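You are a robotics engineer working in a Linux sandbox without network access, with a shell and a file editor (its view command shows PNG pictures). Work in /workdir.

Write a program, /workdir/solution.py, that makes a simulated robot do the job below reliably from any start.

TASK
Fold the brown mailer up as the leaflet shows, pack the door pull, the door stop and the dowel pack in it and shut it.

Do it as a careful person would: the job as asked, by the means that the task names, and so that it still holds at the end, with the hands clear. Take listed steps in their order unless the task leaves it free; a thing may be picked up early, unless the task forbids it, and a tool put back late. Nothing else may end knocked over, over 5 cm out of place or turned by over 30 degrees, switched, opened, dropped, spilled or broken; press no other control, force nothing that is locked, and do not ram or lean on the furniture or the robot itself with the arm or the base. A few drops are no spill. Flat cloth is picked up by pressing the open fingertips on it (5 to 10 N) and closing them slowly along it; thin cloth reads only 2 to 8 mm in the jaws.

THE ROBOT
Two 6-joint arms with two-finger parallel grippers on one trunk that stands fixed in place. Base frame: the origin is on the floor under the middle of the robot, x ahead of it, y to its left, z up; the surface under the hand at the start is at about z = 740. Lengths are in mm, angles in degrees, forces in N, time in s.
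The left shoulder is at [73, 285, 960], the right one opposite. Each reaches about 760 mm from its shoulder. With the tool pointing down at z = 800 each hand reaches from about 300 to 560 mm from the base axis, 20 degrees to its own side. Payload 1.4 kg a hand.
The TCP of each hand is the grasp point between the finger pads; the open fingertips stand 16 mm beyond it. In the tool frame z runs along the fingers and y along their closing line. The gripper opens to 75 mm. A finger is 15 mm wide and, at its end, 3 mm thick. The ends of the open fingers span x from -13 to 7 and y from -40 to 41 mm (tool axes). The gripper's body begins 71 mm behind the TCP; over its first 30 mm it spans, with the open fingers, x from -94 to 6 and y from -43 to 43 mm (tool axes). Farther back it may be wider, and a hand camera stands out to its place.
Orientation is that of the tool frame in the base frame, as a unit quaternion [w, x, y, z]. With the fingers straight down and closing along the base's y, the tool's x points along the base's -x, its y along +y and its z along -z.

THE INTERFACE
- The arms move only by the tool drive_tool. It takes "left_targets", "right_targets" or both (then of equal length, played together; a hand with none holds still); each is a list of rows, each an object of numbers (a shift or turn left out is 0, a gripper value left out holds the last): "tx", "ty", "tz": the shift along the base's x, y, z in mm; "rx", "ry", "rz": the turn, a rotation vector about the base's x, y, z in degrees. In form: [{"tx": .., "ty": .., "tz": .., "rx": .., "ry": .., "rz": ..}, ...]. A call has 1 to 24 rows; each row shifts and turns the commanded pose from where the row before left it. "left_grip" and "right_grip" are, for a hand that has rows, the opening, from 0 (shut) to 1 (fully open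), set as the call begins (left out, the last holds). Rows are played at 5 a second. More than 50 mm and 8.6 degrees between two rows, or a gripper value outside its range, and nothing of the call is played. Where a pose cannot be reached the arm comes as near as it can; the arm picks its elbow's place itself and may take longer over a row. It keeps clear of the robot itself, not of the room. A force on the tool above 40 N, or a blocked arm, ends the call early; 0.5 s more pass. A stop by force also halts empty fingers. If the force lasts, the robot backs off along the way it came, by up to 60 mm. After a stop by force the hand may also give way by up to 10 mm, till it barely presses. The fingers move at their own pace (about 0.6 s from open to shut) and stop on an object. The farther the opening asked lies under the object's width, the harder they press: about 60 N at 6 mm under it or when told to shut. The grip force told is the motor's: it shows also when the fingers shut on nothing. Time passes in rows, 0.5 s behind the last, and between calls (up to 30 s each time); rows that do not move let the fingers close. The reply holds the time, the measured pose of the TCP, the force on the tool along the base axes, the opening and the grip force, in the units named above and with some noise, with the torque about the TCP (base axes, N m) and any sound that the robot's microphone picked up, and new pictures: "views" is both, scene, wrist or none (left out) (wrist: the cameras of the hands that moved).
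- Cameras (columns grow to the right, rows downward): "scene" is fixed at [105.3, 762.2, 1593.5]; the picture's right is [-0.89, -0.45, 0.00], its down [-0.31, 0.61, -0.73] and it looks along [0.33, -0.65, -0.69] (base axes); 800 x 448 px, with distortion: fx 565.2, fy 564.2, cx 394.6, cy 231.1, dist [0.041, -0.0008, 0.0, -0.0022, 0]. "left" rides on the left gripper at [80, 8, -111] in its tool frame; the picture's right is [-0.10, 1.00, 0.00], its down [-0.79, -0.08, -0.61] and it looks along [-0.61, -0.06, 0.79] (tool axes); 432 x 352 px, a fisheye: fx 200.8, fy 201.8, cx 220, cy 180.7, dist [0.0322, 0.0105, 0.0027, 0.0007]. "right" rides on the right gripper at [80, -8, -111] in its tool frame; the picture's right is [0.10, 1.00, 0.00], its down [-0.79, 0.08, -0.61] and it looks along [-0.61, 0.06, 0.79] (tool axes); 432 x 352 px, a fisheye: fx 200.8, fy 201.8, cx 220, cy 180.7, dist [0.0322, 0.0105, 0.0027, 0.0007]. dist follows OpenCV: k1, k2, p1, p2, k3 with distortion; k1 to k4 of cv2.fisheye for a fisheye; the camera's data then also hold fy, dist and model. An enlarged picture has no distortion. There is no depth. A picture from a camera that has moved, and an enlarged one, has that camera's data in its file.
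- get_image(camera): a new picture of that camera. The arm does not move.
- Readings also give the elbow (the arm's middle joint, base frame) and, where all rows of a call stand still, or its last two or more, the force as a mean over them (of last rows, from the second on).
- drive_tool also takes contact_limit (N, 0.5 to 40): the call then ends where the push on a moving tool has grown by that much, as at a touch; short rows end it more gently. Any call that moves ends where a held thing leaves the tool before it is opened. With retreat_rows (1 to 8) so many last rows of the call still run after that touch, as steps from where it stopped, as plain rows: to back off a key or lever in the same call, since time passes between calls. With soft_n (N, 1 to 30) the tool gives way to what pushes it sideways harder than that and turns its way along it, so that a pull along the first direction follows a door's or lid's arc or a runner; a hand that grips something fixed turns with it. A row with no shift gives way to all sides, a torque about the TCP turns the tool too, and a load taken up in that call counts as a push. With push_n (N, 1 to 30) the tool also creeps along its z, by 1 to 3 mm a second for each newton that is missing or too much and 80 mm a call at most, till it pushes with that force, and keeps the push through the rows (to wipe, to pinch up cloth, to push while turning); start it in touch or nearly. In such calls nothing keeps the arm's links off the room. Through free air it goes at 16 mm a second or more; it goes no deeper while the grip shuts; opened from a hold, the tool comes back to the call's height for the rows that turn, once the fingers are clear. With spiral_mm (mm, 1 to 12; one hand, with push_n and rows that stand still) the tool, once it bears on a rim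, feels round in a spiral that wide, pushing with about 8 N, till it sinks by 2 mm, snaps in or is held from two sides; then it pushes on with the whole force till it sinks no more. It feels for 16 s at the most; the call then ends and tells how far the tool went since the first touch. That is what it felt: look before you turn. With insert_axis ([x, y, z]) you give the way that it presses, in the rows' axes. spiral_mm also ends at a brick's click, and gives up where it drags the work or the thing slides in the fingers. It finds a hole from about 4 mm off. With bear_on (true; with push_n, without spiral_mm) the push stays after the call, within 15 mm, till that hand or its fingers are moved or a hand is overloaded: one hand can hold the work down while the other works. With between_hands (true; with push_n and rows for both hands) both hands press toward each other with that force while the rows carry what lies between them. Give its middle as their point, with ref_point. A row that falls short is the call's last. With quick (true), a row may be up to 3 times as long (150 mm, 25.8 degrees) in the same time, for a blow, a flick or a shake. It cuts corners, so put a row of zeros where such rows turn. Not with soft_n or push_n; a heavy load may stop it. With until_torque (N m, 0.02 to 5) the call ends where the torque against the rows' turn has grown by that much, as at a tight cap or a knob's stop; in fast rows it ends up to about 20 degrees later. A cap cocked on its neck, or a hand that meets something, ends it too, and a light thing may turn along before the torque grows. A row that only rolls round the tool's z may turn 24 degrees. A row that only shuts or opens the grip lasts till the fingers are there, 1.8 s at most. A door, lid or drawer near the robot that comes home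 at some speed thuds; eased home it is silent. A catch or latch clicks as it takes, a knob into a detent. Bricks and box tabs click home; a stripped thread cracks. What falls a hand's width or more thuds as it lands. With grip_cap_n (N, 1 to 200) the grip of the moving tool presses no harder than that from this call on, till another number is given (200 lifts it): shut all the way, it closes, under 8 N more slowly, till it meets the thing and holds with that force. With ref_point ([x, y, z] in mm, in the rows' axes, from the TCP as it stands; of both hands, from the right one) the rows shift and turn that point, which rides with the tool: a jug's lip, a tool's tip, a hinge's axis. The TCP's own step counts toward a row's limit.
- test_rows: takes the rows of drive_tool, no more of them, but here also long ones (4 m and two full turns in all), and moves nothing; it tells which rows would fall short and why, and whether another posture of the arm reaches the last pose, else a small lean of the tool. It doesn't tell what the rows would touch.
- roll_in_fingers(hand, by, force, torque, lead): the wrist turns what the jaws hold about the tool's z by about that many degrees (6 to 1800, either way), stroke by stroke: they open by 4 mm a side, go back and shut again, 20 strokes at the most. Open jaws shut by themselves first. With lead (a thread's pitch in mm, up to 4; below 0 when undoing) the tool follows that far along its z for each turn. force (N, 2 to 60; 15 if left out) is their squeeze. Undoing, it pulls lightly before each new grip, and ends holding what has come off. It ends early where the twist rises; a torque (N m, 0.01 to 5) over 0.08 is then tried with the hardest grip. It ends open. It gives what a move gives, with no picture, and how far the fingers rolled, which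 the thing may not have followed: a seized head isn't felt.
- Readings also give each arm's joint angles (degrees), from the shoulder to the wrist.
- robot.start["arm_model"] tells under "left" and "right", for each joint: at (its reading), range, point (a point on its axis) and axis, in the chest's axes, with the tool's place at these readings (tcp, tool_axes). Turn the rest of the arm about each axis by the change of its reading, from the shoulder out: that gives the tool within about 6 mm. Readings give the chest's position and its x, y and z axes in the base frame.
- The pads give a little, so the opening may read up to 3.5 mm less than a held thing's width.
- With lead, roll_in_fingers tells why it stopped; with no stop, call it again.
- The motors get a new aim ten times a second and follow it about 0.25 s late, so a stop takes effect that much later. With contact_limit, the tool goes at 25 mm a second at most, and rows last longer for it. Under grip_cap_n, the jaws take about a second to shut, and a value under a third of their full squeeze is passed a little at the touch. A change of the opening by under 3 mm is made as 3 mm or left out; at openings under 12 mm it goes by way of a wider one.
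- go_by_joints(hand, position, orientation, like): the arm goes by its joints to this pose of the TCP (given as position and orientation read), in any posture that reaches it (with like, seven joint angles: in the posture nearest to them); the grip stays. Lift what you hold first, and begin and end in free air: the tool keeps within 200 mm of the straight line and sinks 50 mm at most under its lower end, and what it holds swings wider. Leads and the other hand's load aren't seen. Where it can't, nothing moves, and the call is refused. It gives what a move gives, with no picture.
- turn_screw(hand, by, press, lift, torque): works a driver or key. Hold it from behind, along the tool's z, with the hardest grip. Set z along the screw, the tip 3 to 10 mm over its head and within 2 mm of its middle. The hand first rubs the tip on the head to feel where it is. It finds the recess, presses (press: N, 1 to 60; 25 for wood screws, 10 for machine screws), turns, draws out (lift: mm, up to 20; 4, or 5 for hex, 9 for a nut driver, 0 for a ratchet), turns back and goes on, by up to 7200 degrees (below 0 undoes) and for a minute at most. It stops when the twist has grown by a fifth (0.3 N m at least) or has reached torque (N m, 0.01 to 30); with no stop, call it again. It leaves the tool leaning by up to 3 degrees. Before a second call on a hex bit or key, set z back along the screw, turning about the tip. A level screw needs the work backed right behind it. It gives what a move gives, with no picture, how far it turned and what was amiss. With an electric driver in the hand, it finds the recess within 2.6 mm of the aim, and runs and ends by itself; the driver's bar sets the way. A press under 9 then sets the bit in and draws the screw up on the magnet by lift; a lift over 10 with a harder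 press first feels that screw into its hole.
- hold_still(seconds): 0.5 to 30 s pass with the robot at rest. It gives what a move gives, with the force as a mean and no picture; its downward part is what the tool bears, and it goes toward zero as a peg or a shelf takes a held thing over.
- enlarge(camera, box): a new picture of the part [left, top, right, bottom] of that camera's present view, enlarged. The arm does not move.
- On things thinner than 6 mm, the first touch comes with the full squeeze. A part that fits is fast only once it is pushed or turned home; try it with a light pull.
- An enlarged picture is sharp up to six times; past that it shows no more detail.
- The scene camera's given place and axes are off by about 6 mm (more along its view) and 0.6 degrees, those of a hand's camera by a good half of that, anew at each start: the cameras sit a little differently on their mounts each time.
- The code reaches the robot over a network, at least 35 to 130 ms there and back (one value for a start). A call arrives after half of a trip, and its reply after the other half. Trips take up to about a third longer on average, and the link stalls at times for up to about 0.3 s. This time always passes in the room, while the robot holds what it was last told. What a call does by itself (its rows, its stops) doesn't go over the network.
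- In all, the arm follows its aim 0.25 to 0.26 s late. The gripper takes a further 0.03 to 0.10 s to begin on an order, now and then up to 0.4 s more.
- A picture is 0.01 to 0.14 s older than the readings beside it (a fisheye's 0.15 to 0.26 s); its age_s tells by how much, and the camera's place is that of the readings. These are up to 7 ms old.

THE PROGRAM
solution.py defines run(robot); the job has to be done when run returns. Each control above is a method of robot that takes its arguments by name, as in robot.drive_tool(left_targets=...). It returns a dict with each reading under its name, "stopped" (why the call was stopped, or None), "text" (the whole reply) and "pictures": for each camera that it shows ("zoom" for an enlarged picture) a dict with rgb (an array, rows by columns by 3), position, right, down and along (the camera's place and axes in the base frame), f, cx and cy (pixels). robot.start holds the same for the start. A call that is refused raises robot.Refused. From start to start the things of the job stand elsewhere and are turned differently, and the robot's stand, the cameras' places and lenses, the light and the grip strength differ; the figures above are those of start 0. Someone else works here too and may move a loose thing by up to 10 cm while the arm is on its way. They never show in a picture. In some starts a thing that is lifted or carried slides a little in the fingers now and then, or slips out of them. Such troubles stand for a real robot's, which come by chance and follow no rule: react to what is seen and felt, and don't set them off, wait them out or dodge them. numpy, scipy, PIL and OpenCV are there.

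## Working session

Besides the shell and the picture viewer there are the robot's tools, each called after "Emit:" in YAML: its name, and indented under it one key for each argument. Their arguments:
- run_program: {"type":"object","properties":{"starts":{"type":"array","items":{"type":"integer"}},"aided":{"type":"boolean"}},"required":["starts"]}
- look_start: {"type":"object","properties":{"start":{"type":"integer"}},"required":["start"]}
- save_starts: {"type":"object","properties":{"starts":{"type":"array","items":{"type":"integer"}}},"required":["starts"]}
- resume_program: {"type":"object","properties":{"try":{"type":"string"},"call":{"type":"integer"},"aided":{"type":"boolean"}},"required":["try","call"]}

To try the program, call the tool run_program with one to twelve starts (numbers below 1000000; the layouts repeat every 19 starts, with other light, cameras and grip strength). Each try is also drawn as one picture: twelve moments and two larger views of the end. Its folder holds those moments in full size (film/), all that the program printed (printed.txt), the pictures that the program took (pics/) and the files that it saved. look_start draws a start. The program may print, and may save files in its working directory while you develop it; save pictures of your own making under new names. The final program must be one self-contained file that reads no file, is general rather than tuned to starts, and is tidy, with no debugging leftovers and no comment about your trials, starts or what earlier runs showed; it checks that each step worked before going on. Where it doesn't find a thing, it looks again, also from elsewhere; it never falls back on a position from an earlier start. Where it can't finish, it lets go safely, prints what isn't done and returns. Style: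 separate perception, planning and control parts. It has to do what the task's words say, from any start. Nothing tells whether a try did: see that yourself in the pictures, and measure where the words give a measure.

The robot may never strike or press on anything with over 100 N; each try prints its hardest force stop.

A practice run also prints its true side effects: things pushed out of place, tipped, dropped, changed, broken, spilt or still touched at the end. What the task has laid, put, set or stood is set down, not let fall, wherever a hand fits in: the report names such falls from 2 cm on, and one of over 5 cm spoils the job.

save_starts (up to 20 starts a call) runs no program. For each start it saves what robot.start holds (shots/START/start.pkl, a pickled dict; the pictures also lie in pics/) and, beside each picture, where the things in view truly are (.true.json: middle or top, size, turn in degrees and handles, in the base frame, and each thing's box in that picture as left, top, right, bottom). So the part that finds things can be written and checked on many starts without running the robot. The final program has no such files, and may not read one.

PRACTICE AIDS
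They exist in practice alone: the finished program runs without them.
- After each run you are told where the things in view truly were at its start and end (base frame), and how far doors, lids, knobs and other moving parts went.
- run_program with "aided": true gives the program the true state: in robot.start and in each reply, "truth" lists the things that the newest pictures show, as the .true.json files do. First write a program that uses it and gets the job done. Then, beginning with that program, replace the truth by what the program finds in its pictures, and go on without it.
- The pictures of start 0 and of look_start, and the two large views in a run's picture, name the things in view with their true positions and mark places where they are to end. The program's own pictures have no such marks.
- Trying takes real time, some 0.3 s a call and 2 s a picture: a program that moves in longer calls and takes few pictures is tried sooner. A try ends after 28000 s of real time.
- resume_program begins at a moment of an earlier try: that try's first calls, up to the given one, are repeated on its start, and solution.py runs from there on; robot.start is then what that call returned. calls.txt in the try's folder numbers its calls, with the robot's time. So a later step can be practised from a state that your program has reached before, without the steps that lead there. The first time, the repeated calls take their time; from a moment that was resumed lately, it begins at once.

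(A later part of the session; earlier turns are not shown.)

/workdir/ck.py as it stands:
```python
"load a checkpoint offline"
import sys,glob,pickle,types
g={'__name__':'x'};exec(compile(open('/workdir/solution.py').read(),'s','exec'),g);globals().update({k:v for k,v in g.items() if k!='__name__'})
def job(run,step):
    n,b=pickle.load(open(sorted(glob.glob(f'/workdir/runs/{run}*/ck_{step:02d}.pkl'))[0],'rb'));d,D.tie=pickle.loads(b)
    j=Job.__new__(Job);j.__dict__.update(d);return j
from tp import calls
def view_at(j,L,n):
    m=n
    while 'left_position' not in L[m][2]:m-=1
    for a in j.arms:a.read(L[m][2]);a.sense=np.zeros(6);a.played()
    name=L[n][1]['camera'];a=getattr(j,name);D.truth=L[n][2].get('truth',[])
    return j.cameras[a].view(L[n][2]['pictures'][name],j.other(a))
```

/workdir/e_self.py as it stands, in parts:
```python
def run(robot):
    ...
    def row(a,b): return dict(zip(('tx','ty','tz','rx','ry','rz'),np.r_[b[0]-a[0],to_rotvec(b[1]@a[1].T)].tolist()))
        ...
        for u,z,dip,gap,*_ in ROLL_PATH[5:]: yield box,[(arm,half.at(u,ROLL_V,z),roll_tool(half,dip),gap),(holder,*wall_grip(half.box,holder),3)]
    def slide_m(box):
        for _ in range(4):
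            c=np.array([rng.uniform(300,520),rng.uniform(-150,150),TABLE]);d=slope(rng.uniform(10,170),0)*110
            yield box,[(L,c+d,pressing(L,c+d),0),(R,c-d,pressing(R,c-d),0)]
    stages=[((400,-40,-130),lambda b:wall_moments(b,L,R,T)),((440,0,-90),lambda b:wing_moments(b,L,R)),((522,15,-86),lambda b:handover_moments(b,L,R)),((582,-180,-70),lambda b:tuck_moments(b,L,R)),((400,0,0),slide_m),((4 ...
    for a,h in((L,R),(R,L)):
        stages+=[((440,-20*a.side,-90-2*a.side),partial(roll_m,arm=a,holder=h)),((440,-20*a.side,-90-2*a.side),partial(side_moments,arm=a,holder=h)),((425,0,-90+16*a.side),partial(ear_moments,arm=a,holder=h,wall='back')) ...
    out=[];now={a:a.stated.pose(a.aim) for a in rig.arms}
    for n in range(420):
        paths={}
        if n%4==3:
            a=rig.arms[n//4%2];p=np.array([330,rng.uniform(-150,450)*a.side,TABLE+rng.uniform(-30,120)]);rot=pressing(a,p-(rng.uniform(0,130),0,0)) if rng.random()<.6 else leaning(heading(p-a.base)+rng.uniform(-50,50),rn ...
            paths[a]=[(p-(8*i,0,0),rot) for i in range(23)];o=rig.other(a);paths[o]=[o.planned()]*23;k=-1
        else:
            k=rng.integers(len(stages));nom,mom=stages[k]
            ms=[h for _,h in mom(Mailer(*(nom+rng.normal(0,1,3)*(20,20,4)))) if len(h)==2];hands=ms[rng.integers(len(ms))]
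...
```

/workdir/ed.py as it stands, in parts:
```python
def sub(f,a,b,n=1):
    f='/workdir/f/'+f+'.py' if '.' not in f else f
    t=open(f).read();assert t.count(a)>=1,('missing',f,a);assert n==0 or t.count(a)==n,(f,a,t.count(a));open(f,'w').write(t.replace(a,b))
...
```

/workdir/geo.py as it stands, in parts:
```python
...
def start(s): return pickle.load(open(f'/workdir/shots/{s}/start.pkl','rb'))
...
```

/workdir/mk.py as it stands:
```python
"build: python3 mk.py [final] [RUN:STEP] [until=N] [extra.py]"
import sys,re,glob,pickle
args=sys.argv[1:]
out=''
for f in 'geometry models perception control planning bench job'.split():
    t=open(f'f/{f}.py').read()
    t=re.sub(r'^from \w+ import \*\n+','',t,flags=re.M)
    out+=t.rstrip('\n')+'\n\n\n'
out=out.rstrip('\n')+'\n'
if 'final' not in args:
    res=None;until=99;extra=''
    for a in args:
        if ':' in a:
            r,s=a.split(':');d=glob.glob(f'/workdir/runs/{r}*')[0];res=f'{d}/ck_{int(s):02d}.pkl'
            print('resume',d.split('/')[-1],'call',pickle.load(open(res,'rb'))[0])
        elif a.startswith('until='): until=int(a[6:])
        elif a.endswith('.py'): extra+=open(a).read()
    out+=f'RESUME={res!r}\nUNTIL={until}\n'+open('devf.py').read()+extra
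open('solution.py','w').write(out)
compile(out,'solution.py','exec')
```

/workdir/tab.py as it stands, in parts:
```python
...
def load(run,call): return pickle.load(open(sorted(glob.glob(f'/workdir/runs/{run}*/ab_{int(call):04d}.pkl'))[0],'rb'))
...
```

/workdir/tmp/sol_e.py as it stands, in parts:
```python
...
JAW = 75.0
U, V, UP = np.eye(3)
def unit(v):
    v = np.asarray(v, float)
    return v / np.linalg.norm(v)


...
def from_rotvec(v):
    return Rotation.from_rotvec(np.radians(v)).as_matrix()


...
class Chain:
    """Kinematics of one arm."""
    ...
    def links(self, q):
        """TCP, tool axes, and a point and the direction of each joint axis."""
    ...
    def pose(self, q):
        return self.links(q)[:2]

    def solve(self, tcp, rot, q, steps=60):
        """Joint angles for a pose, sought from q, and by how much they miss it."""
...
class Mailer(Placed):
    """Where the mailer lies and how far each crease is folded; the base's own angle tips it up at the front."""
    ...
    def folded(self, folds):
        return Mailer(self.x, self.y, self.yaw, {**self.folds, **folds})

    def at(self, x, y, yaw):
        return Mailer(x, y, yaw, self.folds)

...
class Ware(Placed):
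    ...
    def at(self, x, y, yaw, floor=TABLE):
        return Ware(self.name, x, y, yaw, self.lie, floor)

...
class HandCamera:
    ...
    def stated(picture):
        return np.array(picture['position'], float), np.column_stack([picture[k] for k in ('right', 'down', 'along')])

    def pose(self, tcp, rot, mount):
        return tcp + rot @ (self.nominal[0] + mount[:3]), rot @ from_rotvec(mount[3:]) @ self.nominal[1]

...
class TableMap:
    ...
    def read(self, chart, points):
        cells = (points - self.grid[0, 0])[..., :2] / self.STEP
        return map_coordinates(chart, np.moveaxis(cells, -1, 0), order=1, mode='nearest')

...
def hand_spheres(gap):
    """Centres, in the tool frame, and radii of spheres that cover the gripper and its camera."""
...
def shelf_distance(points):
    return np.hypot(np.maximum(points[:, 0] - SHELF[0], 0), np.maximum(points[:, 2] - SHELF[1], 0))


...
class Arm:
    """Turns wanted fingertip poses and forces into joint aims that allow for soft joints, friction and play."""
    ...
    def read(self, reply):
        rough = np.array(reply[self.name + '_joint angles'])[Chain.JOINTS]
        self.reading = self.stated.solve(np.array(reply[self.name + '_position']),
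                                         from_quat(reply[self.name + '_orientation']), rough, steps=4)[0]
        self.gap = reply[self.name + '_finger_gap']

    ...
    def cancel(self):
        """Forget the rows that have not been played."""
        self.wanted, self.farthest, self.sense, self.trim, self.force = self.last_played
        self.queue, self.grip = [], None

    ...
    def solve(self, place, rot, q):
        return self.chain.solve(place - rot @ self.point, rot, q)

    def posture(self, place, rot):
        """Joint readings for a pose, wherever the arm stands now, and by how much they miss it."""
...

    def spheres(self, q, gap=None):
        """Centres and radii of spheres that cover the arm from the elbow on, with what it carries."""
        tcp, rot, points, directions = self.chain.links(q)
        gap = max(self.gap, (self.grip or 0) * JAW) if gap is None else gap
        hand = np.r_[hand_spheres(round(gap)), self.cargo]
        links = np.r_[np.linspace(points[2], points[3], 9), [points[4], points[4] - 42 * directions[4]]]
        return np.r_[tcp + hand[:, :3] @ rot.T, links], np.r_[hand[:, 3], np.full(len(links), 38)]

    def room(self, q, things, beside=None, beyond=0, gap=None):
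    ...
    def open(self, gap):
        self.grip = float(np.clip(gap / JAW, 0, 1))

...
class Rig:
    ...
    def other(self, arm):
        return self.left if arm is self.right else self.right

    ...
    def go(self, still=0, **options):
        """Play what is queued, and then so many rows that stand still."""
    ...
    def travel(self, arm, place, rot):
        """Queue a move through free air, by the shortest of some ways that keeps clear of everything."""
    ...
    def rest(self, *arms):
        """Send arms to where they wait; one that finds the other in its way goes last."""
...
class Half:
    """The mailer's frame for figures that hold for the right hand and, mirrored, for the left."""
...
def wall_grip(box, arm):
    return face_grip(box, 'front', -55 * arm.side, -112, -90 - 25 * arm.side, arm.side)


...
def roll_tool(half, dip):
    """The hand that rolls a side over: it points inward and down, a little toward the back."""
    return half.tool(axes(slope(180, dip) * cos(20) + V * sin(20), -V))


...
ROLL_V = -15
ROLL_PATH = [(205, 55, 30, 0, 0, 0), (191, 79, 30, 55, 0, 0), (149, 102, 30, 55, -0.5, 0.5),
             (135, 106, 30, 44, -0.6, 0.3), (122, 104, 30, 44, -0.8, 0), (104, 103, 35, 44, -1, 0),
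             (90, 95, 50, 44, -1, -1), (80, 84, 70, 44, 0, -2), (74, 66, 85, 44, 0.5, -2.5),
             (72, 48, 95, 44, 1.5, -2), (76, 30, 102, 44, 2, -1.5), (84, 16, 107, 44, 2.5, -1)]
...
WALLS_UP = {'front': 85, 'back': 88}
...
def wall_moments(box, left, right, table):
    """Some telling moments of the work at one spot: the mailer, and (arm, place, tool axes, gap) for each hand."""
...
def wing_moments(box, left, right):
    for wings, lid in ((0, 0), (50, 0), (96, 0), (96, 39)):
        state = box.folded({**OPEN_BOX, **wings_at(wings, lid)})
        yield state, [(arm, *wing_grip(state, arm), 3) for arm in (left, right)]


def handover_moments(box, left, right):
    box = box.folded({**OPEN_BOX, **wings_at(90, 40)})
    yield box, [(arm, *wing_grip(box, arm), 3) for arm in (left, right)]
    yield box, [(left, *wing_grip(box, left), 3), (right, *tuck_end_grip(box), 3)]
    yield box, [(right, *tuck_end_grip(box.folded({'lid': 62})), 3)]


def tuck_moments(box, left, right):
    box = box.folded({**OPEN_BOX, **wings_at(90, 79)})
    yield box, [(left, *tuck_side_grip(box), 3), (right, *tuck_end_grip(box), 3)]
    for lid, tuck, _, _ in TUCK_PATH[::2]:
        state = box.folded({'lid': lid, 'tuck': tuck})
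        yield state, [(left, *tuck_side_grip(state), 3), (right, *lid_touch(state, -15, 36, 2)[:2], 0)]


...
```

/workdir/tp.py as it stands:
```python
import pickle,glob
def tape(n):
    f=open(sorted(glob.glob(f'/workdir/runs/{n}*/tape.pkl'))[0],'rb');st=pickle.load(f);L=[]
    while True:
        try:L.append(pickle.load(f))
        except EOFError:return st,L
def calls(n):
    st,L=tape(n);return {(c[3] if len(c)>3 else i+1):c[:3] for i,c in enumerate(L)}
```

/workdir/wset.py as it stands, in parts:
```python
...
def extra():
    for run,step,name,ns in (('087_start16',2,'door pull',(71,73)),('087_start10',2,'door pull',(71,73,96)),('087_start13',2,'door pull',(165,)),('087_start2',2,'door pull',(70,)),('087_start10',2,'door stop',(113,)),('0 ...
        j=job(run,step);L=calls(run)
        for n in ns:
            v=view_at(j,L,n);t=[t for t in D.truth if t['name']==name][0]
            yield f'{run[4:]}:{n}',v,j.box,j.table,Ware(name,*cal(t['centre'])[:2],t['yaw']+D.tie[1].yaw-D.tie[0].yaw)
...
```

```bash
cd /workdir; cat > t_s.py <<'E'
from ck import *
import re
data=[]
for run in ('089_start0','089_start1'):
    m,gap,out=pickle.load(open(f'runs/{run}/self.pkl','rb'))
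    st=pickle.load(open(f'runs/{run}/tape.pkl','rb')) if 0 else None
    j=job('088_start19',8)
    for a in j.arms:a.chain=a.stated=Chain(m[a.name]);a.cargo=a.cargo[:0];a.grip=None
    for k,QL,QR,txt in out:
        f=[(int(r),why,float(d)) for r,why,d in re.findall(r'\(row (\d+): ([^;]*); short by ([\d.]+)',txt)]
        data.append((j,k,QL,QR,min(f) if f else None,txt))
def sp(j,ql,qr):
    A,B=j.left.spheres(ql,75),j.right.spheres(qr,75)
    Dm=np.linalg.norm(A[0][:,None]-B[0],axis=-1)-B[1]-A[1][:,None];i,k=np.unravel_index(Dm.argmin(),Dm.shape);return Dm.min(),i,k
if __name__=='__main__':
    print('other arm');free=[]
    for j,k,QL,QR,f,txt in data:
        if f and 'other' in f[1]:
            r=f[0]-1;print(k,f[0],f[2],'prev %.0f'%sp(j,QL[r-1],QR[r-1])[0],'%.0f %d %d'%sp(j,QL[r],QR[r]),end=' | ')
        elif not f and k>=0: free.append(min(sp(j,a,b) for a,b in zip(QL[10::3],QR[10::3]))+(k,))
    print('\nfree',[(round(a),int(b),int(c),int(d)) for a,b,c,d in sorted(free)[:30]],len(free))
    print('body')
    for j,k,QL,QR,f,txt in data[:300]:
        if f and 'body' in f[1]:
            a,Q=(j.left,QL) if txt.startswith('left') else (j.right,QR);r=f[0]-1;P,S=a.spheres(Q[r],75);d=shelf_distance(P)-S;i=d.argmin()
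            print('%.0f %d (%.0f %.0f %.0f)'%(d.min()+f[2],i,*P[i]),end=' | ')
E
python3 t_s.py
```

```text
other arm
9 23 4.0 prev -18 -16 47 56 | 5 17 4.0 prev 18 10 79 65 | 9 23 4.0 prev -24 -20 15 60 | 9 19 4.0 prev -16 -16 15 61 | 3 23 4.0 prev -35 -41 41 63 | 9 18 4.0 prev -14 -18 42 52 | 9 6 3.0 prev -7 -13 42 79 | 7 13 3.0 prev -0 -8 79 80 | 6 10 4.0 prev 11 4 79 80 | 7 14 3.0 prev 15 12 79 38 | 5 13 4.0 prev 12 5 42 57 | 9 17 3.0 prev 5 1 42 64 | 4 16 4.0 prev -14 -19 38 69 | 9 16 4.0 prev -5 -10 38 69 | 6 11 3.0 prev -3 -11 79 80 | 6 13 3.0 prev -3 -8 79 80 | 10 13 4.0 prev 12 6 42 64 | 9 19 4.0 prev -16 -24 42 56 | 4 23 4.0 prev -11 -18 80 80 | 1 17 3.0 prev -11 -19 79 80 | 0 19 3.0 prev -33 -39 37 63 | 2 20 4.0 prev 9 1 48 0 | 2 18 3.0 prev 16 9 38 8 | 10 10 4.0 prev 18 12 42 65 | 2 22 3.0 prev 5 0 38 5 | 5 23 4.0 prev -11 -19 43 15 | 4 22 4.0 prev -10 -14 69 40 | 5 19 3.0 prev -15 -22 79 80 | 6 21 3.0 prev -19 -21 64 80 | 10 12 3.0 prev 12 6 42 65 | 6 9 3.0 prev 3 -5 43 38 | 7 13 3.0 prev 7 -1 79 80 | 1 19 3.0 prev -13 -20 35 62 | 9 14 3.0 prev -1 -8 15 57 | 6 6 3.0 prev 18 13 79 39 | 9 10 4.0 prev 9 3 42 65 | 9 18 4.0 prev 9 1 42 64 | 9 13 5.0 prev 18 11 79 80 | 9 11 4.0 prev -3 -7 42 79 | 4 22 4.0 prev -15 -16 43 42 | 2 22 3.0 prev -23 -18 58 51 | 4 17 4.0 prev -0 -5 78 80 | 6 15 4.0 prev -15 -22 79 80 | 10 13 5.0 prev 10 2 42 65 | 
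free [(-69, 79, 65, 4), (-66, 78, 80, 7), (-65, 79, 64, 1), (-64, 63, 64, 9), (-64, 80, 63, 7), (-63, 80, 80, 6), (-63, 79, 79, 1), (-62, 79, 77, 9), (-62, 79, 79, 9), (-61, 80, 79, 7), (-61, 79, 79, 1), (-60, 78, 80, 4), (-59, 79, 79, 6), (-59, 65, 80, 5), (-58, 78, 80, 6), (-58, 80, 64, 7), (-57, 79, 79, 1), (-57, 79, 80, 0), (-57, 79, 79, 1), (-56, 80, 80, 1), (-55, 80, 64, 6), (-54, 79, 80, 1), (-53, 79, 80, 6), (-53, 79, 79, 4), (-52, 78, 80, 6), (-52, 79, 80, 6), (-51, 42, 63, 9), (-51, 80, 80, 0), (-51, 78, 79, 6), (-50, 64, 65, 9)] 572
body
3 26 (162 176 853) | 4 42 (171 -11 802) | 4 38 (174 -48 814) | 10 80 (187 -14 860) | 9 18 (175 27 854) | -14 69 (157 217 729) | 15 1 (158 -98 862) | 4 58 (170 -27 850) | 16 18 (180 -392 851) | 6 58 (177 -75 822) | 6 7 (166 116 846) | -9 69 (175 283 846) | 3 1 (164 72 847) | 6 58 (175 171 846) | 13 1 (162 37 861) | 10 33 (172 166 848) | 9 62 (179 -26 860) | 6 26 (164 238 846) | 6 11 (175 -141 850) | 40 1 (197 381 857) | 36 18 (199 -215 850) | 170 58 (132 -13 851) | 2 19 (163 275 847) | 0 69 (161 -356 867) | 3 18 (169 434 844) | 50 69 (124 -303 922) | -5 69 (171 322 861) | 6 10 (167 -36 852) | -2 69 (182 114 781) | -7 69 (163 -351 865) | 4 38 (170 -156 818) | 12 37 (176 -90 846) | -12 69 (164 83 855) | -11 69 (169 -277 854) | 2 20 (165 203 852) | 11 47 (179 -44 860) | 22 78 (195 231 871) | 7 62 (174 -71 836) | 3 20 (165 37 846) | 9 14 (172 -119 846) | 4 26 (167 51 855) | 17 20 (154 -363 865) | 8 20 (163 118 861) | 7 11 (167 -71 867) | 1 20 (162 167 851) | 5 62 (178 61 806) | 25 78 (192 51 887) | 5 43 (171 -130 849) | 4 42 (171 -15 804) | 157 42 (139 59 827) | -17 69 (166 0 808) | 3 62 (170 110 795) | 7 58 (175 107 862) | 10 42 (175 174 864) | -5 69 (163 378 870) | 4 42 (171 -89 855) | 5 43 (171 -43 852) | 13 18 (178 43 854) | 4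 23 (166 -61 852) | 3 1 (166 -128 850) | 5 10 (170 -91 853) | 13 37 (177 26 845) | 4 62 (171 -15 851) | 7 0 (145 445 845) | 44 29 (209 -381 843) | 4 57 (171 21 852) | 85 58 (170 5 818) | -7 80 (180 182 867) | -4 58 (155 -459 843) | 39 10 (200 396 856) | 24 23 (177 184 860) | 10 1 (164 118 862) | 6 58 (173 280 830) | 4 7 (162 117 850) | -5 69 (165 198 870) | 4 5 (162 -34 848) | 4 58 (170 -9 817) | 
```

```bash
cd /workdir; python3 - <<'E'
from t_s import *
import collections
print(collections.Counter(re.sub(r'[\d.,]+','',t)[:70] for j,k,QL,QR,f,t in data if k>=0).most_common(8))
n=0
for j,k,QL,QR,f,t in data:
    if k>=0 and not f and sp(j,QL[-1],QR[-1])[0]<-55 and n<5:
        n+=1;print(k,t[:200],[round(sp(j,a,b)[0]) for a,b in zip(QL[::3],QR[::3])])
E
```

```text
[('every row is in reach', 572), ('left hand would fall short: row  (row : the arm would meet the other a', 29), ('right hand would fall short: row  (row : the arm would meet the other ', 15), ('left hand would fall short: row         (row : the arm would meet the ', 2), ('right hand would fall short: row                        (row : joint  ', 2), ('right hand would fall short: row                        (row : the arm', 2), ('left hand would fall short: row        (row : the arm would meet the r', 2), ('left hand would fall short: row                        (row : the arm ', 1)]
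1 every row is in reach [109, 83, 58, 33, 10, -10, -31, -52]
1 every row is in reach [97, 71, 45, 20, -5, -28, -45, -51]
1 every row is in reach [72, 49, 28, 9, -11, -27, -37, -59]
1 every row is in reach [95, 71, 47, 24, 1, -15, -32, -55]
0 every row is in reach [54, 33, 11, -6, -21, -20, -36, -50]
```

```bash
cd /workdir; python3 - <<'E'
s=open('e_self.py').read()
a=s.index('    out=[];now=');
s=s[:a]+'''    out=[]
    for n in range(26):
        k=n%len(stages) if n<len(stages) else rng.integers(len(stages));nom,mom=stages[k]
        ms=[h for _,h in mom(Mailer(*(nom+rng.normal(0,1,3)*(20,20,4)))) if len(h)==2];hands=ms[rng.integers(len(ms))]
        if n%2 and k<6: hands=hands[::-1]
        (a,pa,ra,ga),(h,ph,rh,gh)=hands
        try:
            rig.rest(L,R);a.open(ga);h.open(gh);rig.travel(h,ph+90*UP,rh);rig.go(still=3)
        except Setback: 
            h.cancel();continue
        now=a.stated.pose(a.aim)
        for m in range(22):
            ms=[x for _,x in mom(Mailer(*nom)) if len(x)==2 and any(y[0] is a for y in x)];x=ms[rng.integers(len(ms))]
            pa,ra=[(y[1],y[2]) for y in x if y[0] is a][0];pa=pa-[y[1] for y in x if y[0] is h][0]+ph
            p=pa+90*UP+rng.normal(0,20,3);r=from_rotvec(rng.normal(0,7,3))@ra
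            d=unit(unit(p-ph-90*UP)+a.side*V+rng.normal(0,.4,3))
            q=a.posture(p+50*d,r)[0];Q=[]
            for i in range(23): q=a.solve(p+d*(50-9*i),r,q)[0];Q.append(q)
            poses=[now]+[a.stated.pose(q) for q in Q]
            try: txt=robot.test_rows(**{a.name+'_targets':[row(x,y) for x,y in zip(poses,poses[1:])]})['text']
            except robot.Refused as e: txt='REFUSED '+str(e)
            out.append((k,a.name,np.array(Q),h.aim,h.reading,a.gap,h.gap,txt))
    rig.rest(L,R)
    pickle.dump((robot.start['arm_model'],out),open('self.pkl','wb'))
'''
open('e_self2.py','w').write(s)
E
python3 mk.py e_self2.py
```

```text
(no output)
```

Emit:
run_program:
  starts: [0,1]

```text
start 0: the program ran to its end; ended at 382 s after 631 calls; force stops 0; side effects: none; picture: runs/090_start0/film.png
truly, at the start (base frame, mm): brown mailer middle [299.0, -92.0, 741.0], turned -79.0 degrees; door pull middle [461.0, 186.0, 748.0], turned -121.0 degrees; brown mailer inside top [303.0, -91.0, 743.0], turned -79.0 degrees; door stop middle [433.0, -444.0, 748.0], turned -87.0 degrees; dowel pack middle [536.0, -273.0, 748.0], turned 114.0 degrees; brown mailer left outer wall middle [271.0, 51.0, 741.0], turned to 0.0 degrees (shut 90.0, open 0.0); brown mailer left wall top middle [263.0, 90.0, 741.0], turned to 0.0 degrees (shut 90.0, open 0.0); brown mailer left front ear middle [176.0, 20.0, 741.0], turned to -0.0 degrees (shut 90.0, open 0.0); brown mailer left back ear middle [370.0, 59.0, 741.0], turned to 0.0 degrees (shut 90.0, open 0.0); brown mailer left inner wall middle [255.0, 128.0, 741.0], turned to 0.0 degrees (shut 90.0, open 0.0); brown mailer front wall middle [201.0, -111.0, 741.0], turned to 0.0 degrees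 (shut 90.0, open 0.0); brown mailer back wall middle [398.0, -72.0, 741.0], turned to -0.0 degrees (shut 90.0, open 0.0); brown mailer right outer wall middle [328.0, -234.0, 741.0], turned to -0.0 degrees (shut 90.0, open 0.0); brown mailer right wall top middle [336.0, -273.0, 741.0], turned to 0.0 degrees (shut 90.0, open 0.0); brown mailer right inner wall middle [344.0, -311.0, 741.0], turned to 0.0 degrees (shut 90.0, open 0.0); brown mailer right front ear middle [229.0, -242.0, 741.0], turned to -0.0 degrees (shut 90.0, open 0.0)
truly, at the end (base frame, mm): brown mailer middle [299.0, -92.0, 741.0], turned -79.0 degrees; door pull middle [461.0, 186.0, 748.0], turned -121.0 degrees; brown mailer inside top [303.0, -91.0, 743.0], turned -79.0 degrees; door stop middle [433.0, -444.0, 748.0], turned -87.0 degrees; dowel pack middle [536.0, -273.0, 748.0], turned 114.0 degrees; brown mailer right inner wall middle [344.0, -311.0, 741.0], turned to 0.0 degrees (shut 90.0, open 0.0); brown mailer right wall top middle [336.0, -273.0, 741.0], turned to 0.0 degrees (shut 90.0, open 0.0); brown mailer right front ear middle [229.0, -242.0, 741.0], turned to -0.0 degrees (shut 90.0, open 0.0); brown mailer right outer wall middle [328.0, -234.0, 741.0], turned to -0.0 degrees (shut 90.0, open 0.0); brown mailer right back ear middle [423.0, -203.0, 741.0], turned to 0.0 degrees (shut 90.0, open 0.0); brown mailer front wall middle [201.0, -111.0, 741.0], turned to 0.0 degrees (shut 90.0, open 0.0); brown mailer left inner wall middle [255.0, 128.0, 741.0], turned to 0.0 degrees (shut 90.0, open 0.0)
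truly, parts that move: brown mailer left outer wall turns from 90 (shut) to 0 (open) degrees: 0 at the start, 0 to 0 on the way, 0 at the end; brown mailer left wall top turns from 90 (shut) to 0 (open) degrees: 0 at the start, 0 to 0 on the way, 0 at the end; brown mailer left front ear turns from 90 (shut) to 0 (open) degrees: -0 at the start, -0 to -0 on the way, -0 at the end; brown mailer left back ear turns from 90 (shut) to 0 (open) degrees: 0 at the start, 0 to 0 on the way, 0 at the end; brown mailer left inner wall turns from 90 (shut) to 0 (open) degrees: 0 at the start, 0 to 0 on the way, 0 at the end; brown mailer front wall turns from 90 (shut) to 0 (open) degrees: 0 at the start, 0 to 0 on the way, 0 at the end; brown mailer back wall turns from 90 (shut) to 0 (open) degrees: -0 at the start, -0 to -0 on the way, -0 at the end; brown mailer right outer wall turns from 90 (shut) to 0 (open) degrees: -0 at the start, -0 to -0 on the way, -0 at the end

start 1: the program ran to its end; ended at 371 s after 634 calls; force stops 0; side effects: none; picture: runs/090_start1/film.png
truly, at the start (base frame, mm): brown mailer middle [341.0, -116.0, 741.0], turned -99.0 degrees; door pull middle [368.0, 265.0, 748.0], turned -38.0 degrees; brown mailer inside top [345.0, -116.0, 743.0], turned -99.0 degrees; door stop middle [454.0, -393.0, 748.0], turned 13.0 degrees; dowel pack middle [397.0, -544.0, 748.0], turned 112.0 degrees; brown mailer right wall top middle [312.0, -298.0, 741.0], turned to 0.0 degrees (shut 90.0, open 0.0); brown mailer right inner wall middle [305.0, -337.0, 741.0], turned to 0.0 degrees (shut 90.0, open 0.0); brown mailer right outer wall middle [318.0, -259.0, 741.0], turned to -0.0 degrees (shut 90.0, open 0.0); brown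 mailer right front ear middle [222.0, -232.0, 741.0], turned to -0.0 degrees (shut 90.0, open 0.0); brown mailer left front ear middle [265.0, 32.0, 741.0], turned to -0.0 degrees (shut 90.0, open 0.0); brown mailer left outer wall middle [365.0, 27.0, 741.0], turned to 0.0 degrees (shut 90.0, open 0.0); brown mailer right back ear middle [418.0, -264.0, 741.0], turned to 0.0 degrees (shut 90.0, open 0.0); brown mailer left wall top middle [371.0, 67.0, 741.0], turned to 0.0 degrees (shut 90.0, open 0.0); brown mailer front wall middle [243.0, -99.0, 741.0], turned to 0.0 degrees (shut 90.0, open 0.0); brown mailer left inner wall middle [378.0, 105.0, 741.0], turned to 0.0 degrees (shut 90.0, open 0.0); brown mailer left back ear middle [461.0, 0.0, 741.0], turned to 0.0 degrees (shut 90.0, open 0.0)
truly, at the end (base frame, mm): brown mailer middle [341.0, -116.0, 741.0], turned -99.0 degrees; door pull middle [368.0, 265.0, 748.0], turned -38.0 degrees; brown mailer inside top [345.0, -116.0, 743.0], turned -99.0 degrees; door stop middle [454.0, -393.0, 748.0], turned 13.0 degrees; dowel pack middle [397.0, -544.0, 748.0], turned 112.0 degrees; brown mailer right inner wall middle [305.0, -337.0, 741.0], turned to 0.0 degrees (shut 90.0, open 0.0); brown mailer right wall top middle [312.0, -298.0, 741.0], turned to 0.0 degrees (shut 90.0, open 0.0); brown mailer right outer wall middle [318.0, -259.0, 741.0], turned to -0.0 degrees (shut 90.0, open 0.0); brown mailer right front ear middle [222.0, -232.0, 741.0], turned to -0.0 degrees (shut 90.0, open 0.0); brown mailer right back ear middle [418.0, -264.0, 741.0], turned to 0.0 degrees (shut 90.0, open 0.0); brown mailer right lid wing middle [519.0, -271.0, 741.0], turned to 0.0 degrees (shut 90.0, open 0.0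); brown mailer front wall middle [243.0, -99.0, 741.0], turned to 0.0 degrees (shut 90.0, open 0.0); brown mailer left inner wall middle [378.0, 105.0, 741.0], turned to 0.0 degrees (shut 90.0, open 0.0)
truly, parts that move: brown mailer right wall top turns from 90 (shut) to 0 (open) degrees: 0 at the start, 0 to 0 on the way, 0 at the end; brown mailer right inner wall turns from 90 (shut) to 0 (open) degrees: 0 at the start, 0 to 0 on the way, 0 at the end; brown mailer right outer wall turns from 90 (shut) to 0 (open) degrees: -0 at the start, -0 to -0 on the way, -0 at the end; brown mailer right front ear turns from 90 (shut) to 0 (open) degrees: -0 at the start, -0 to -0 on the way, -0 at the end; brown mailer left front ear turns from 90 (shut) to 0 (open) degrees: -0 at the start, -0 to -0 on the way, -0 at the end; brown mailer left outer wall turns from 90 (shut) to 0 (open) degrees: 0 at the start, 0 to 0 on the way, 0 at the end; brown mailer right back ear turns from 90 (shut) to 0 (open) degrees: 0 at the start, 0 to 0 on the way, 0 at the end; brown mailer left wall top turns from 90 (shut) to 0 (open) degrees: 0 at the start, 0 to 0 on the way, 0 at the end
```

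```bash
cd /workdir; cat > t_s.py <<'E'
from ck import *
import re,collections
data=[]
for run in ('090_start0','090_start1'):
    m,out=pickle.load(open(f'runs/{run}/self.pkl','rb'))
    j=job('088_start19',8)
    for a in j.arms:a.chain=a.stated=Chain(m[a.name]);a.cargo=a.cargo[:0];a.grip=None
    for k,name,Q,haim,hread,ga,gh,txt in out:
        f=[(int(r),why,float(d)) for r,why,d in re.findall(r'\(row (\d+): ([^;]*); short by ([\d.]+)',txt)]
        a=getattr(j,name);data.append((a,j.other(a),Q,haim,hread,ga,gh,min(f) if f else None,txt))
def sp(a,h,qa,qh,ga,gh):
    A,B=a.spheres(qa,ga),h.spheres(qh,gh)
    Dm=np.linalg.norm(A[0][:,None]-B[0],axis=-1)-B[1]-A[1][:,None];i,k=np.unravel_index(Dm.argmin(),Dm.shape);return Dm.min(),i,k
def part(i): return 'fing' if i<38 else 'plate' if i<63 else 'body' if i<66 else 'stalk' if i<69 else 'cam' if i==69 else 'fore' if i<78 else 'w%d'%(i-78)
if __name__=='__main__':
    print(collections.Counter(f and f[1] for *_,f,t in data),len(hand_spheres(0)))
    for use in (0,1):
      G=collections.defaultdict(list)
      for a,h,Q,haim,hread,ga,gh,f,txt in data:
        if f and 'other' in f[1] and f[0]>1:
            r=f[0]-1;part_=min(1,f[2]/9);q=Q[r]+(Q[r-1]-Q[r])*part_
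            d,i,k=sp(a,h,q,(haim,hread)[use],ga,gh);G[tuple(sorted((part(i),part(k))))].append(d)
      al=np.concatenate(list(G.values()));print(use,len(al),np.percentile(al,[1,10,50,90,99]),al.std())
    for k,v in sorted(G.items(),key=lambda kv:-len(kv[1]))[:16]:print(k,len(v),np.percentile(v,[0,10,50,90,100]))
E
python3 t_s.py
```

```text
Counter({None: 657, 'the arm would meet the other arm': 389, "the arm would meet the robot's body": 46, 'the arm is stretched': 5, "the arm can't take that pose from this posture": 2, 'joint 4 at its end (1 is at the shoulder)': 1}) 70
0 383 [-38.6 -24.9  -5.1  15.9  33.5] 16.771199459417716
1 383 [-36.8 -24.2  -3.9  18.3  32.9] 17.154764531276278
('w1', 'w2') 83 [-31.6 -23.   -6.5  18.   19.3]
('plate', 'plate') 54 [-25.3 -23.2 -11.   14.7  24.8]
('body', 'plate') 49 [-41.5 -29.4   0.9  21.2  32.8]
('plate', 'w1') 29 [-10.5  -3.5   6.5  18.2  25.9]
('fing', 'plate') 27 [-22.5 -21.  -11.5  10.   18.7]
('cam', 'plate') 23 [-30.6 -26.  -10.1  12.7  21.6]
('body', 'w1') 15 [-18.5  -9.5  12.8  31.2  42.9]
('w2', 'w2') 12 [-28.4 -24.1 -13.7 -10.8  -8.1]
('w0', 'w2') 12 [-4.1 -3.4  2.5  4.  10.3]
('w1', 'w1') 11 [-8.2  8.7 12.8 19.5 27.9]
('body', 'fing') 11 [-36.8 -36.1 -25.5 -10.6  -5. ]
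('fore', 'w1') 9 [ 3.8  6.9 21.8 27.3 28.9]
('body', 'cam') 7 [-38.  -37.4 -36.5 -15.5  -6.3]
('body', 'w2') 7 [-31.7 -30.9 -26.7 -22.3 -22. ]
('plate', 'w2') 7 [-8.  -6.9 -2.4 12.4 30.7]
('cam', 'w1') 5 [3.7 4.2 5.6 6.8 7.4]
```

```bash
cd /workdir; cat > t_s2.py <<'E'
from t_s import *
from scipy.optimize import least_squares
def frames(a,q):
    tcp,rot,P,Dr=a.stated.links(q)
    F=[(rot,tcp)]
    # link5 frame: origin on wrist point 4 (J5), z along tool z, y along J5 axis
    z=rot[:,2];y=Dr[4];F.append((np.column_stack([np.cross(y,z),y,z]),P[4]))
    y=Dr[3];z=Dr[4];F.append((np.column_stack([np.cross(y,z),y,z]),P[3]))
    z=unit(P[3]-P[2]);y=Dr[3];F.append((np.column_stack([np.cross(y,z),y,z]),P[3]))
    return np.array([f[0] for f in F]),np.array([f[1] for f in F])
rows=[]
for a,h,Q,haim,hread,ga,gh,f,txt in data:
    if f and 'other' in f[1] and f[0]>1:
        r=f[0]-1;q=Q[r]+(Q[r-1]-Q[r])*min(1,f[2]/9);rows.append((frames(a,q),frames(h,hread),ga,gh,1,a.side))
    elif not f:
        if sp(a,h,Q[-1],hread,ga,gh)[0]<40: rows.append((frames(a,Q[-1]),frames(h,hread),ga,gh,0,a.side))
RA,PA,RB,PB=[np.array([r[i][k] for r in rows]) for i in(0,1) for k in (0,1)];hit=np.array([r[4] for r in rows],bool);GA,GB=np.array([r[2:4] for r in rows]).T
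a=data[0][0];q=data[0][2][0];R_,P_=frames(a,q);print('tcp in link5',(P_[0]-P_[1])@R_[1],'J5 in link4',(P_[1]-P_[2])@R_[2],'elbow',(a.stated.links(q)[2][2]-P_[3])@R_[3],'J6pt',(a.stated.links(q)[2][5]-P_[1])@R_[1],len(rows),hit.sum())
def segd(p0,p1,q0,q1):
    d1,d2,r=p1-p0,q1-q0,p0-q0
    A,E,Fv,C,B=(d1*d1).sum(-1)+1e-6,(d2*d2).sum(-1)+1e-6,(d2*r).sum(-1),(d1*r).sum(-1),(d1*d2).sum(-1)
    s=np.clip((B*Fv-C*E)/(A*E-B*B+1e-6),0,1);t=np.clip((B*s+Fv)/E,0,1);s=np.clip((B*t-C)/A,0,1)
    return np.linalg.norm(r+s[...,None]*d1-t[...,None]*d2,axis=-1)
def dist(x,link):
    c=x.reshape(-1,7)
    e=lambda R,P,o:P[:,link]+np.einsum('ncij,cj->nci',R[:,link],c[:,o:o+3])
    return segd(e(RA,PA,0)[:,:,None],e(RA,PA,3)[:,:,None],e(RB,PB,0)[:,None],e(RB,PB,3)[:,None])-c[:,6][:,None]-c[:,6]
def res(x,link,x0,soft):
    d=dist(x,link).reshape(len(hit),-1);m=d.min(1);m=m-soft*np.log(np.exp(-(d-m[:,None])/soft).sum(1))
    return np.r_[np.where(hit,m,np.minimum(m,0)),(x-x0)*0.03]
if __name__=='__main__':
  init=[(0,(0,0,5),(-20,0,-50),12),(0,(-10,-30,-70),(-10,30,-70),15),(0,(-75,-30,-70),(-75,30,-70),15),(0,(-44,0,-100),(-44,0,-150),30),(0,(20,0,-120),(80,0,-115),20),(1,(0,0,0),(0,0,30),30),(2,(0,0,0),(0,0,60),30),(3,(0,0,0),(0,0,-200),30),(2,(0,-20,0),(0,20,0),30)]
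  link=[i[0] for i in init];rng=np.random.default_rng(int(sys.argv[1]));best=None
  x=np.array([[*i[1],*i[2],i[3]] for i in init],float).ravel()
  for it in range(5):
    x0=x+rng.normal(0,7,len(x))*(it>0)
    for soft in(2,0.3): x0=least_squares(res,x0,args=(link,x,soft),loss='soft_l1',f_scale=2,max_nfev=25).x
    r=res(x0,link,x0,0.01)[:len(hit)];c=np.abs(r).mean();print(it,c,np.percentile(r[hit],[0,2,10,50,90,98,100]),r[~hit].min())
    if best is None or c<best[0]:best=c,x0;x=x0
  print(np.c_[link,best[1].reshape(-1,7)]);pickle.dump((link,best[1]),open(f'tmp/caps{sys.argv[1]}.pkl','wb'))
E
time python3 t_s2.py 0
```

```text
tcp in link5 [  8.8  82.6 166.3] J5 in link4 [-74.   -0.1 -39.5] elbow [   0.    -0.  -252.3] J6pt [-0.1 39.4 35.3] 748 383
0 2.4609407983362788 [-29.2 -14.5  -5.5   0.2   9.   16.2  27.6] -25.126256276711175
1 2.4113008333930437 [-28.9 -14.   -5.9   0.1   9.   15.6  23.7] -25.556521411090245
2 2.3914622398221153 [-30.1 -15.   -5.3   0.2   8.8  15.4  25.4] -26.473431503056467
3 2.363707164537619 [-30.5 -13.4  -5.3   0.2   8.7  15.2  25.5] -26.92566912285814
4 1.6718000889062232 [-6.3 -4.  -2.8  0.3  6.4 12.  25.3] -4.49675669899414
[[   0.    41.2   11.1   23.8 -104.1  -28.8  -72.5    0.8]
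 [   0.    -3.2 -102.7  -70.5   29.    96.1 -143.8    1.6]
 [   0.  -121.8 -124.2  -83.7  -96.6  114.6  -68.4    2.2]
 [   0.   -56.3 -156.8  -57.4  -36.5  139.1 -198.1    1.8]
 [   0.   -20.9  -28.3 -228.5  120.9  -16.5  -84.3    3. ]
 [   1.   -22.     0.7  -59.8    0.9   33.3   59.1    3. ]
 [   2.   -47.1    2.6   30.4   35.8  -56.7  156.2    2.1]
 [   3.    -6.7  -51.3 -142.2   50.7   55.1 -107.7    3.6]
 [   2.    38.8  -41.6    5.9    0.4   72.3   55.2    4.6]]
real	1m11.876s
user	1m32.252s
sys	0m0.044s
```

```bash
cd /workdir; ls -d runs/08[4-7]_start[01]; cat > t_s3.py <<'E'
from t_s import *
j=job('087_start0',3);m,out=pickle.load(open(f'runs/090_start0/self.pkl','rb'))
true={a.name:a.chain for a in j.arms};print([(a.chain.at-a.stated.at) for a in j.arms])
for ta,th in product((0,1),(0,1)):
  for use in(0,1):
    al=[];G=collections.defaultdict(list)
    for a,h,Q,haim,hread,ga,gh,f,txt in data[:len(out)]:
        a.chain=true[a.name] if ta else a.stated;h.chain=true[h.name] if th else h.stated
        if f and 'other' in f[1] and f[0]>1:
            r=f[0]-1;q=Q[r]+(Q[r-1]-Q[r])*min(1,f[2]/9);d,i,k=sp(a,h,q,(haim,hread)[use],ga,gh);al.append(d);G[a.name].append(d)
    print(ta,th,use,len(al),np.percentile(al,[1,10,50,90,99]),round(np.std(al),1),{k:(round(np.mean(v)),round(np.std(v))) for k,v in G.items()})
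E
python3 t_s3.py
```

```text
runs/084_start0
runs/084_start1
runs/087_start0
[array([-3.2, -0.2,  0.8,  5.6,  0.3, -0.4]), array([ 4.7, -1.1, -0.8, -2.6,  1.4, -2. ])]
0 0 0 209 [-38.5 -24.6  -5.   15.1  30.5] 16.1 {'right': (0, 16), 'left': (-10, 14)}
0 0 1 209 [-36.4 -24.2  -4.1  18.1  29.7] 16.5 {'right': (1, 17), 'left': (-9, 14)}
0 1 0 209 [-45.  -30.7  -5.2  25.5  49. ] 22.1 {'right': (-15, 16), 'left': (9, 21)}
0 1 1 209 [-43.5 -30.8  -5.1  26.   51.2] 22.5 {'right': (-15, 16), 'left': (10, 22)}
1 0 0 209 [-54.  -40.7  -6.6  46.   61.5] 32.1 {'right': (24, 23), 'left': (-27, 14)}
1 0 1 209 [-52.1 -40.9  -4.1  49.   61.4] 33.0 {'right': (25, 24), 'left': (-27, 15)}
1 1 0 209 [-45.8 -29.2  -1.8  28.8  43. ] 22.4 {'right': (5, 22), 'left': (-10, 20)}
1 1 1 209 [-45.8 -29.6  -1.6  30.6  43.2] 22.9 {'right': (7, 22), 'left': (-10, 21)}
```

```bash
cd /workdir; cat > t_s4.py <<'E'
from t_s2 import *
# sphere model by Adam with analytic gradients
def fit(link,x,idx,iters=700,lr=1.2):
    m=np.zeros_like(x);v=m.copy();Ra,Pa,Rb,Pb,h=RA[idx][:,link],PA[idx][:,link],RB[idx][:,link],PB[idx][:,link],hit[idx]
    for t in range(1,iters+1):
        soft=max(0.5,5*(1-1.5*t/iters))
        A=Pa+np.einsum('ncij,cj->nci',Ra,x[:,:3]);B=Pb+np.einsum('ncij,cj->nci',Rb,x[:,:3])
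        d=A[:,:,None]-B[:,None];n=np.linalg.norm(d,axis=-1);s=n-x[:,3][:,None]-x[:,3];mn=s.min((1,2))
        w=np.exp(-(s-mn[:,None,None])/soft);w/=w.sum((1,2),keepdims=True)
        r=np.where(h,mn,np.minimum(mn,0));w*=(r/np.sqrt(r*r+4))[:,None,None]
        u=d*(w/n)[...,None]
        g=np.c_[np.einsum('ncij,nci->cj',Ra,u.sum(2))-np.einsum('ncij,nci->cj',Rb,u.sum(1)),-w.sum((0,2))-w.sum((0,1))]
        m=.9*m+.1*g;v=.99*v+.01*g*g;x=x-lr*(1-.9*t/iters)*m/(np.sqrt(v/(1-.99**t))+1.5);x[:,3]=x[:,3].clip(4,60)
    return x
def ev(link,x,idx):
    A=PA[idx][:,link]+np.einsum('ncij,cj->nci',RA[idx][:,link],x[:,:3]);B=PB[idx][:,link]+np.einsum('ncij,cj->nci',RB[idx][:,link],x[:,:3])
    mn=(np.linalg.norm(A[:,:,None]-B[:,None],axis=-1)-x[:,3][:,None]-x[:,3]).min((1,2));return mn
S=[(0,0,0,5,10),(0,-15,0,-30,15),(0,-10,-30,-70,15),(0,-10,30,-70,15),(0,-78,-30,-70,15),(0,-78,30,-70,15),(0,-44,0,-100,30),(0,-44,0,-140,30),(0,40,0,-128,15),(0,88,0,-120,20),
(1,0,0,0,30),(1,0,-42,0,30),(1,0,39,10,30),(2,0,0,0,30),(2,0,25,0,25),(2,0,-25,0,25),(2,-37,0,-20,25),(3,0,0,-50,30),(3,0,0,-100,30),(3,0,0,-150,30)]
link=[s[0] for s in S];x0=np.array([s[1:] for s in S],float);N=len(hit)
for name,tr,te in(('cv',np.arange(N)[np.arange(N)//30%3>0],np.arange(N)[np.arange(N)//30%3==0]),('all',np.arange(N),np.arange(N))):
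    x=fit(link,x0,tr)
    for idx in(tr,te):
        r=ev(link,x,idx);print(name,np.percentile(r[hit[idx]],[0,2,10,50,90,98,100]),r[~hit[idx]].min())
print(np.c_[link,x]);r=ev(link,x,np.arange(N));print([(int(i),round(r[i])) for i in np.where(hit&(abs(r)>9))[0]])
E
time python3 t_s4.py
```

```text
tcp in link5 [  8.8  82.6 166.3] J5 in link4 [-74.   -0.1 -39.5] elbow [   0.    -0.  -252.3] J6pt [-0.1 39.4 35.3] 748 383
cv [-11.6  -8.   -4.1   0.1   4.9  10.3  17.4] -6.688068113761773
cv [-18.2 -10.9  -5.5   1.4  11.2  19.4  31.8] -16.29783223107888
all [-12.   -6.5  -3.8   0.2   5.1   9.8  15.3] -8.004918260939924
all [-12.   -6.5  -3.8   0.2   5.1   9.8  15.3] -8.004918260939924
[[   0.    -1.6    0.     4.8    5.9]
 [   0.   -26.6   -7.6  -26.3    8.2]
 [   0.   -16.4  -48.9  -55.3    8.9]
 [   0.   -23.1   39.5  -80.2   11.7]
 [   0.   -89.2  -31.3  -53.3    4.1]
 [   0.   -95.2   23.4  -65.3    7.2]
 [   0.   -47.     5.5 -105.8    4. ]
 [   0.   -40.9    2.5 -153.2   31.1]
 [   0.    38.9    9.5 -124.4    6.1]
 [   0.    94.7    1.7 -123.5    9.6]
 [   1.    -1.8   32.9  -17.8   27.5]
 [   1.     2.5  -27.7    8.7   34.1]
 [   1.    -8.9   35.6    8.4   23.9]
 [   2.   -11.4    1.2   -8.2   47.3]
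 [   2.   -11.7   15.    -1.4   35.8]
 [   2.     4.6  -16.8    8.6   35. ]
 [   2.   -52.1    4.5  -69.    29.8]
 [   3.     2.2   14.   -45.3   24.9]
 [   3.   -10.3   13.4 -111.3   19.3]
 [   3.    -5.2    8.7 -156.2   20.1]]
[(11, 12), (14, 13), (27, -12), (96, 12), (267, 10), (427, 13), (448, 10), (583, 13), (592, 15), (629, 11), (707, -10)]
real	0m9.684s
user	0m9.802s
sys	0m0.080s
```

```bash
cd /workdir; cat > t_s5.py <<'E'
from t_s import *
def mk(extra):
    def spheres(self,q,gap=None,chain=None):
        tcp, rot, P, Dr = self.chain.links(q)
        hand = hand_spheres(round(gap))
        L,Rr=extra(P,Dr,rot)
        return np.r_[tcp + hand[:, :3] @ rot.T, L], np.r_[hand[:, 3], Rr]
    return spheres
V_={'old':lambda P,Dr,rot:(np.r_[np.linspace(P[2],P[3],9),[P[4],P[4]-42*Dr[4]]],[38]*11),
'a':lambda P,Dr,rot:(np.r_[np.linspace(P[2],P[3],9),[P[4],P[4]-32*Dr[4],P[4]+36*Dr[4]]],[38]*8+[52,40,42,42]),
'b':lambda P,Dr,rot:(np.r_[np.linspace(P[2],P[3],9),[P[4]-30*Dr[4],P[4]+30*Dr[4]]],[36]*8+[54,44,48]),
'c':lambda P,Dr,rot:(np.r_[np.linspace(P[2],P[3],9),[P[4]-30*Dr[4],P[4]+30*Dr[4],(P[3]+P[4])/2-20*Dr[4]]],[36]*8+[54,42,44,44])}
for name,ex in V_.items():
    Arm.spheres=mk(ex);G=collections.defaultdict(list)
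    for a,h,Q,haim,hread,ga,gh,f,txt in data:
        if f and 'other' in f[1] and f[0]>1:
            r=f[0]-1;q=Q[r]+(Q[r-1]-Q[r])*min(1,f[2]/9);d,i,k=sp(a,h,q,haim,ga,gh);G[tuple(sorted((i if i>69 else part(i),k if k>69 else part(k)),key=str))].append(d)
    al=np.concatenate(list(G.values()));print(name,np.percentile(al,[1,10,50,90,99,100]),al.std(),[(k,len(v),round(max(v))) for k,v in G.items() if max(v)>10])
E
python3 t_s5.py 2>&1 | sed 's/np.int64//g'
```

```text
old [-38.6 -24.9  -5.1  15.9  33.5  37.3] 16.771199459417716 [(('plate', 'plate'), 52, 20), (((79), 'cam'), 5, 12), (((79), (80)), 85, 20), (((79), 'body'), 19, 37), (('body', 'plate'), 45, 26), (((79), 'plate'), 23, 28), (((79), (79)), 11, 25), (('cam', 'plate'), 21, 19), (('body', 'cam'), 8, 12), (((78), (80)), 9, 12), (((76), (79)), 4, 27), (('fing', 'plate'), 31, 22), (((77), (79)), 1, 22), (((74), (79)), 1, 11), (((80), 'plate'), 5, 25), (((78), (79)), 5, 37), (((75), (79)), 1, 12), (((79), 'stalk'), 3, 13)]
a [-38.6 -27.8 -19.   -8.3  -2.    3.4] 7.593599576458474 []
b [-38.6 -30.3 -21.9 -11.8  -3.6  -0.1] 7.328841958674619 []
c [-38.6 -25.5 -18.3  -8.5  -1.7   5.4] 7.177186208163955 []
```

```bash
cd /workdir; cat ed.py; python3 - <<'E'
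from ed import *
sub('control','''    def spheres(self, q, gap=None):
        """Centres and radii of spheres that cover the arm from the elbow on, with what it carries."""
        tcp, rot, points, directions = self.chain.links(q)
        gap = max(self.gap, (self.grip or 0) * JAW) if gap is None else gap
        hand = np.r_[hand_spheres(round(gap)), self.cargo]
        links = np.r_[np.linspace(points[2], points[3], 9), [points[4], points[4] - 42 * directions[4]]]
        return np.r_[tcp + hand[:, :3] @ rot.T, links], np.r_[hand[:, 3], np.full(len(links), 38)]
''','''    def spheres(self, q, gap=None, chain=None):
        """Centres and radii of spheres that cover the arm from the elbow on, with what it carries."""
        tcp, rot, points, directions = (chain or self.chain).links(q)
        gap = max(self.gap, (self.grip or 0) * JAW) if gap is None else gap
        hand = np.r_[hand_spheres(round(gap)), self.cargo]
        wrist = np.array([(points[3] + points[4]) / 2, points[4], points[4]]) + np.outer((-20, -32, 33), directions[4])
        links = np.r_[np.linspace(points[2], points[3], 9), wrist]
        return np.r_[tcp + hand[:, :3] @ rot.T, links], np.r_[hand[:, 3], [36] * 8, 47, 38, 39, 37]
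''')
E
python3 mk.py; cat > t_s6.py <<'E'
from t_s import *
al=[]
for a,h,Q,haim,hread,ga,gh,f,txt in data:
    if f and 'other' in f[1] and f[0]>1:
        r=f[0]-1;q=Q[r]+(Q[r-1]-Q[r])*min(1,f[2]/9);al.append(sp(a,h,q,haim,ga,gh)[0])
print(np.percentile(al,[1,10,50,90,99,100]))
L,R=j.arms
class T:
    inset=staticmethod(lambda p:99.)
def roll_m(box,arm,holder):
    half=Half(box.folded(WALLS_UP),arm.side)
    for u,z,dip,gap,*_ in ROLL_PATH[4:]+[(100,17,107,24),(105,105,85,44)]: yield box,[(arm,half.at(u,ROLL_V,z),roll_tool(half,dip),gap),(holder,*wall_grip(half.box,holder),3)]
stages=[('walls',(400,-40,-130),lambda b:wall_moments(b,L,R,T)),('wings',(440,0,-90),lambda b:wing_moments(b,L,R)),('hand',(522,15,-86),lambda b:handover_moments(b,L,R)),('tuck',(582,-180,-70),lambda b:tuck_moments(b,L,R))]
for a,h in((L,R),(R,L)):
    stages+=[('roll'+a.name,(440,-20*a.side,-90-2*a.side),partial(roll_m,arm=a,holder=h)),('side',(440,-20*a.side,-90-2*a.side),partial(side_moments,arm=a,holder=h)),('ear',(425,0,-90+16*a.side),partial(ear_moments,arm=a,holder=h,wall='back'))]
for name,nom,mom in stages:
    print(name,['%.0f:%d/%d'%sp(x[0],y[0],x[0].posture(*x[1:3])[0],y[0].posture(*y[1:3])[0],x[3],y[3]) for _,hs in mom(Mailer(*nom)) if len(hs)==2 for x,y in [hs]])
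E
python3 t_s6.py
```

```text
def sub(f,a,b,n=1):
    f='/workdir/f/'+f+'.py' if '.' not in f else f
    t=open(f).read();assert t.count(a)>=1,('missing',f,a);assert n==0 or t.count(a)==n,(f,a,t.count(a));open(f,'w').write(t.replace(a,b))
def between(f,a,b,new):
    p=f'/workdir/f/{f}.py';t=open(p).read();assert t.count(a)==1,(a,t.count(a));i=t.index(a);j=t.index(b,i) if b else len(t);open(p,'w').write(t[:i]+new+t[j:])
[-38.6 -23.1 -11.4  -0.7   4.7  10.4]
walls ['232:69/42', '235:69/81', '117:20/42', '90:69/81', '128:20/42', '78:20/42', '25:58/42']
wings ['247:15/34', '179:38/42', '21:81/80', '63:81/80']
hand ['104:81/80', '64:81/42']
tuck ['119:1/11', '78:20/69', '71:30/62', '69:8/62', '66:8/62', '77:11/62']
rollleft ['120:20/38', '102:20/38', '90:20/38', '68:58/38', '40:58/38', '9:81/80', '-1:81/80', '3:80/38', '15:81/80', '73:58/38']
side ['95:38/42', '124:38/41', '110:38/38', '73:38/38', '322:20/34', '276:20/34', '138:20/38', '15:81/80']
ear ['239:20/38', '222:20/34', '181:20/34', '72:69/15']
rollright ['120:1/42', '103:1/42', '90:1/42', '68:62/42', '40:62/42', '8:80/81', '-3:79/81', '-8:79/81', '7:79/81', '73:62/42']
side ['95:42/38', '124:42/39', '110:42/42', '73:42/42', '322:1/15', '276:1/15', '138:1/42', '7:79/81']
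ear ['239:1/42', '222:1/15', '181:1/15', '72:69/34']
```

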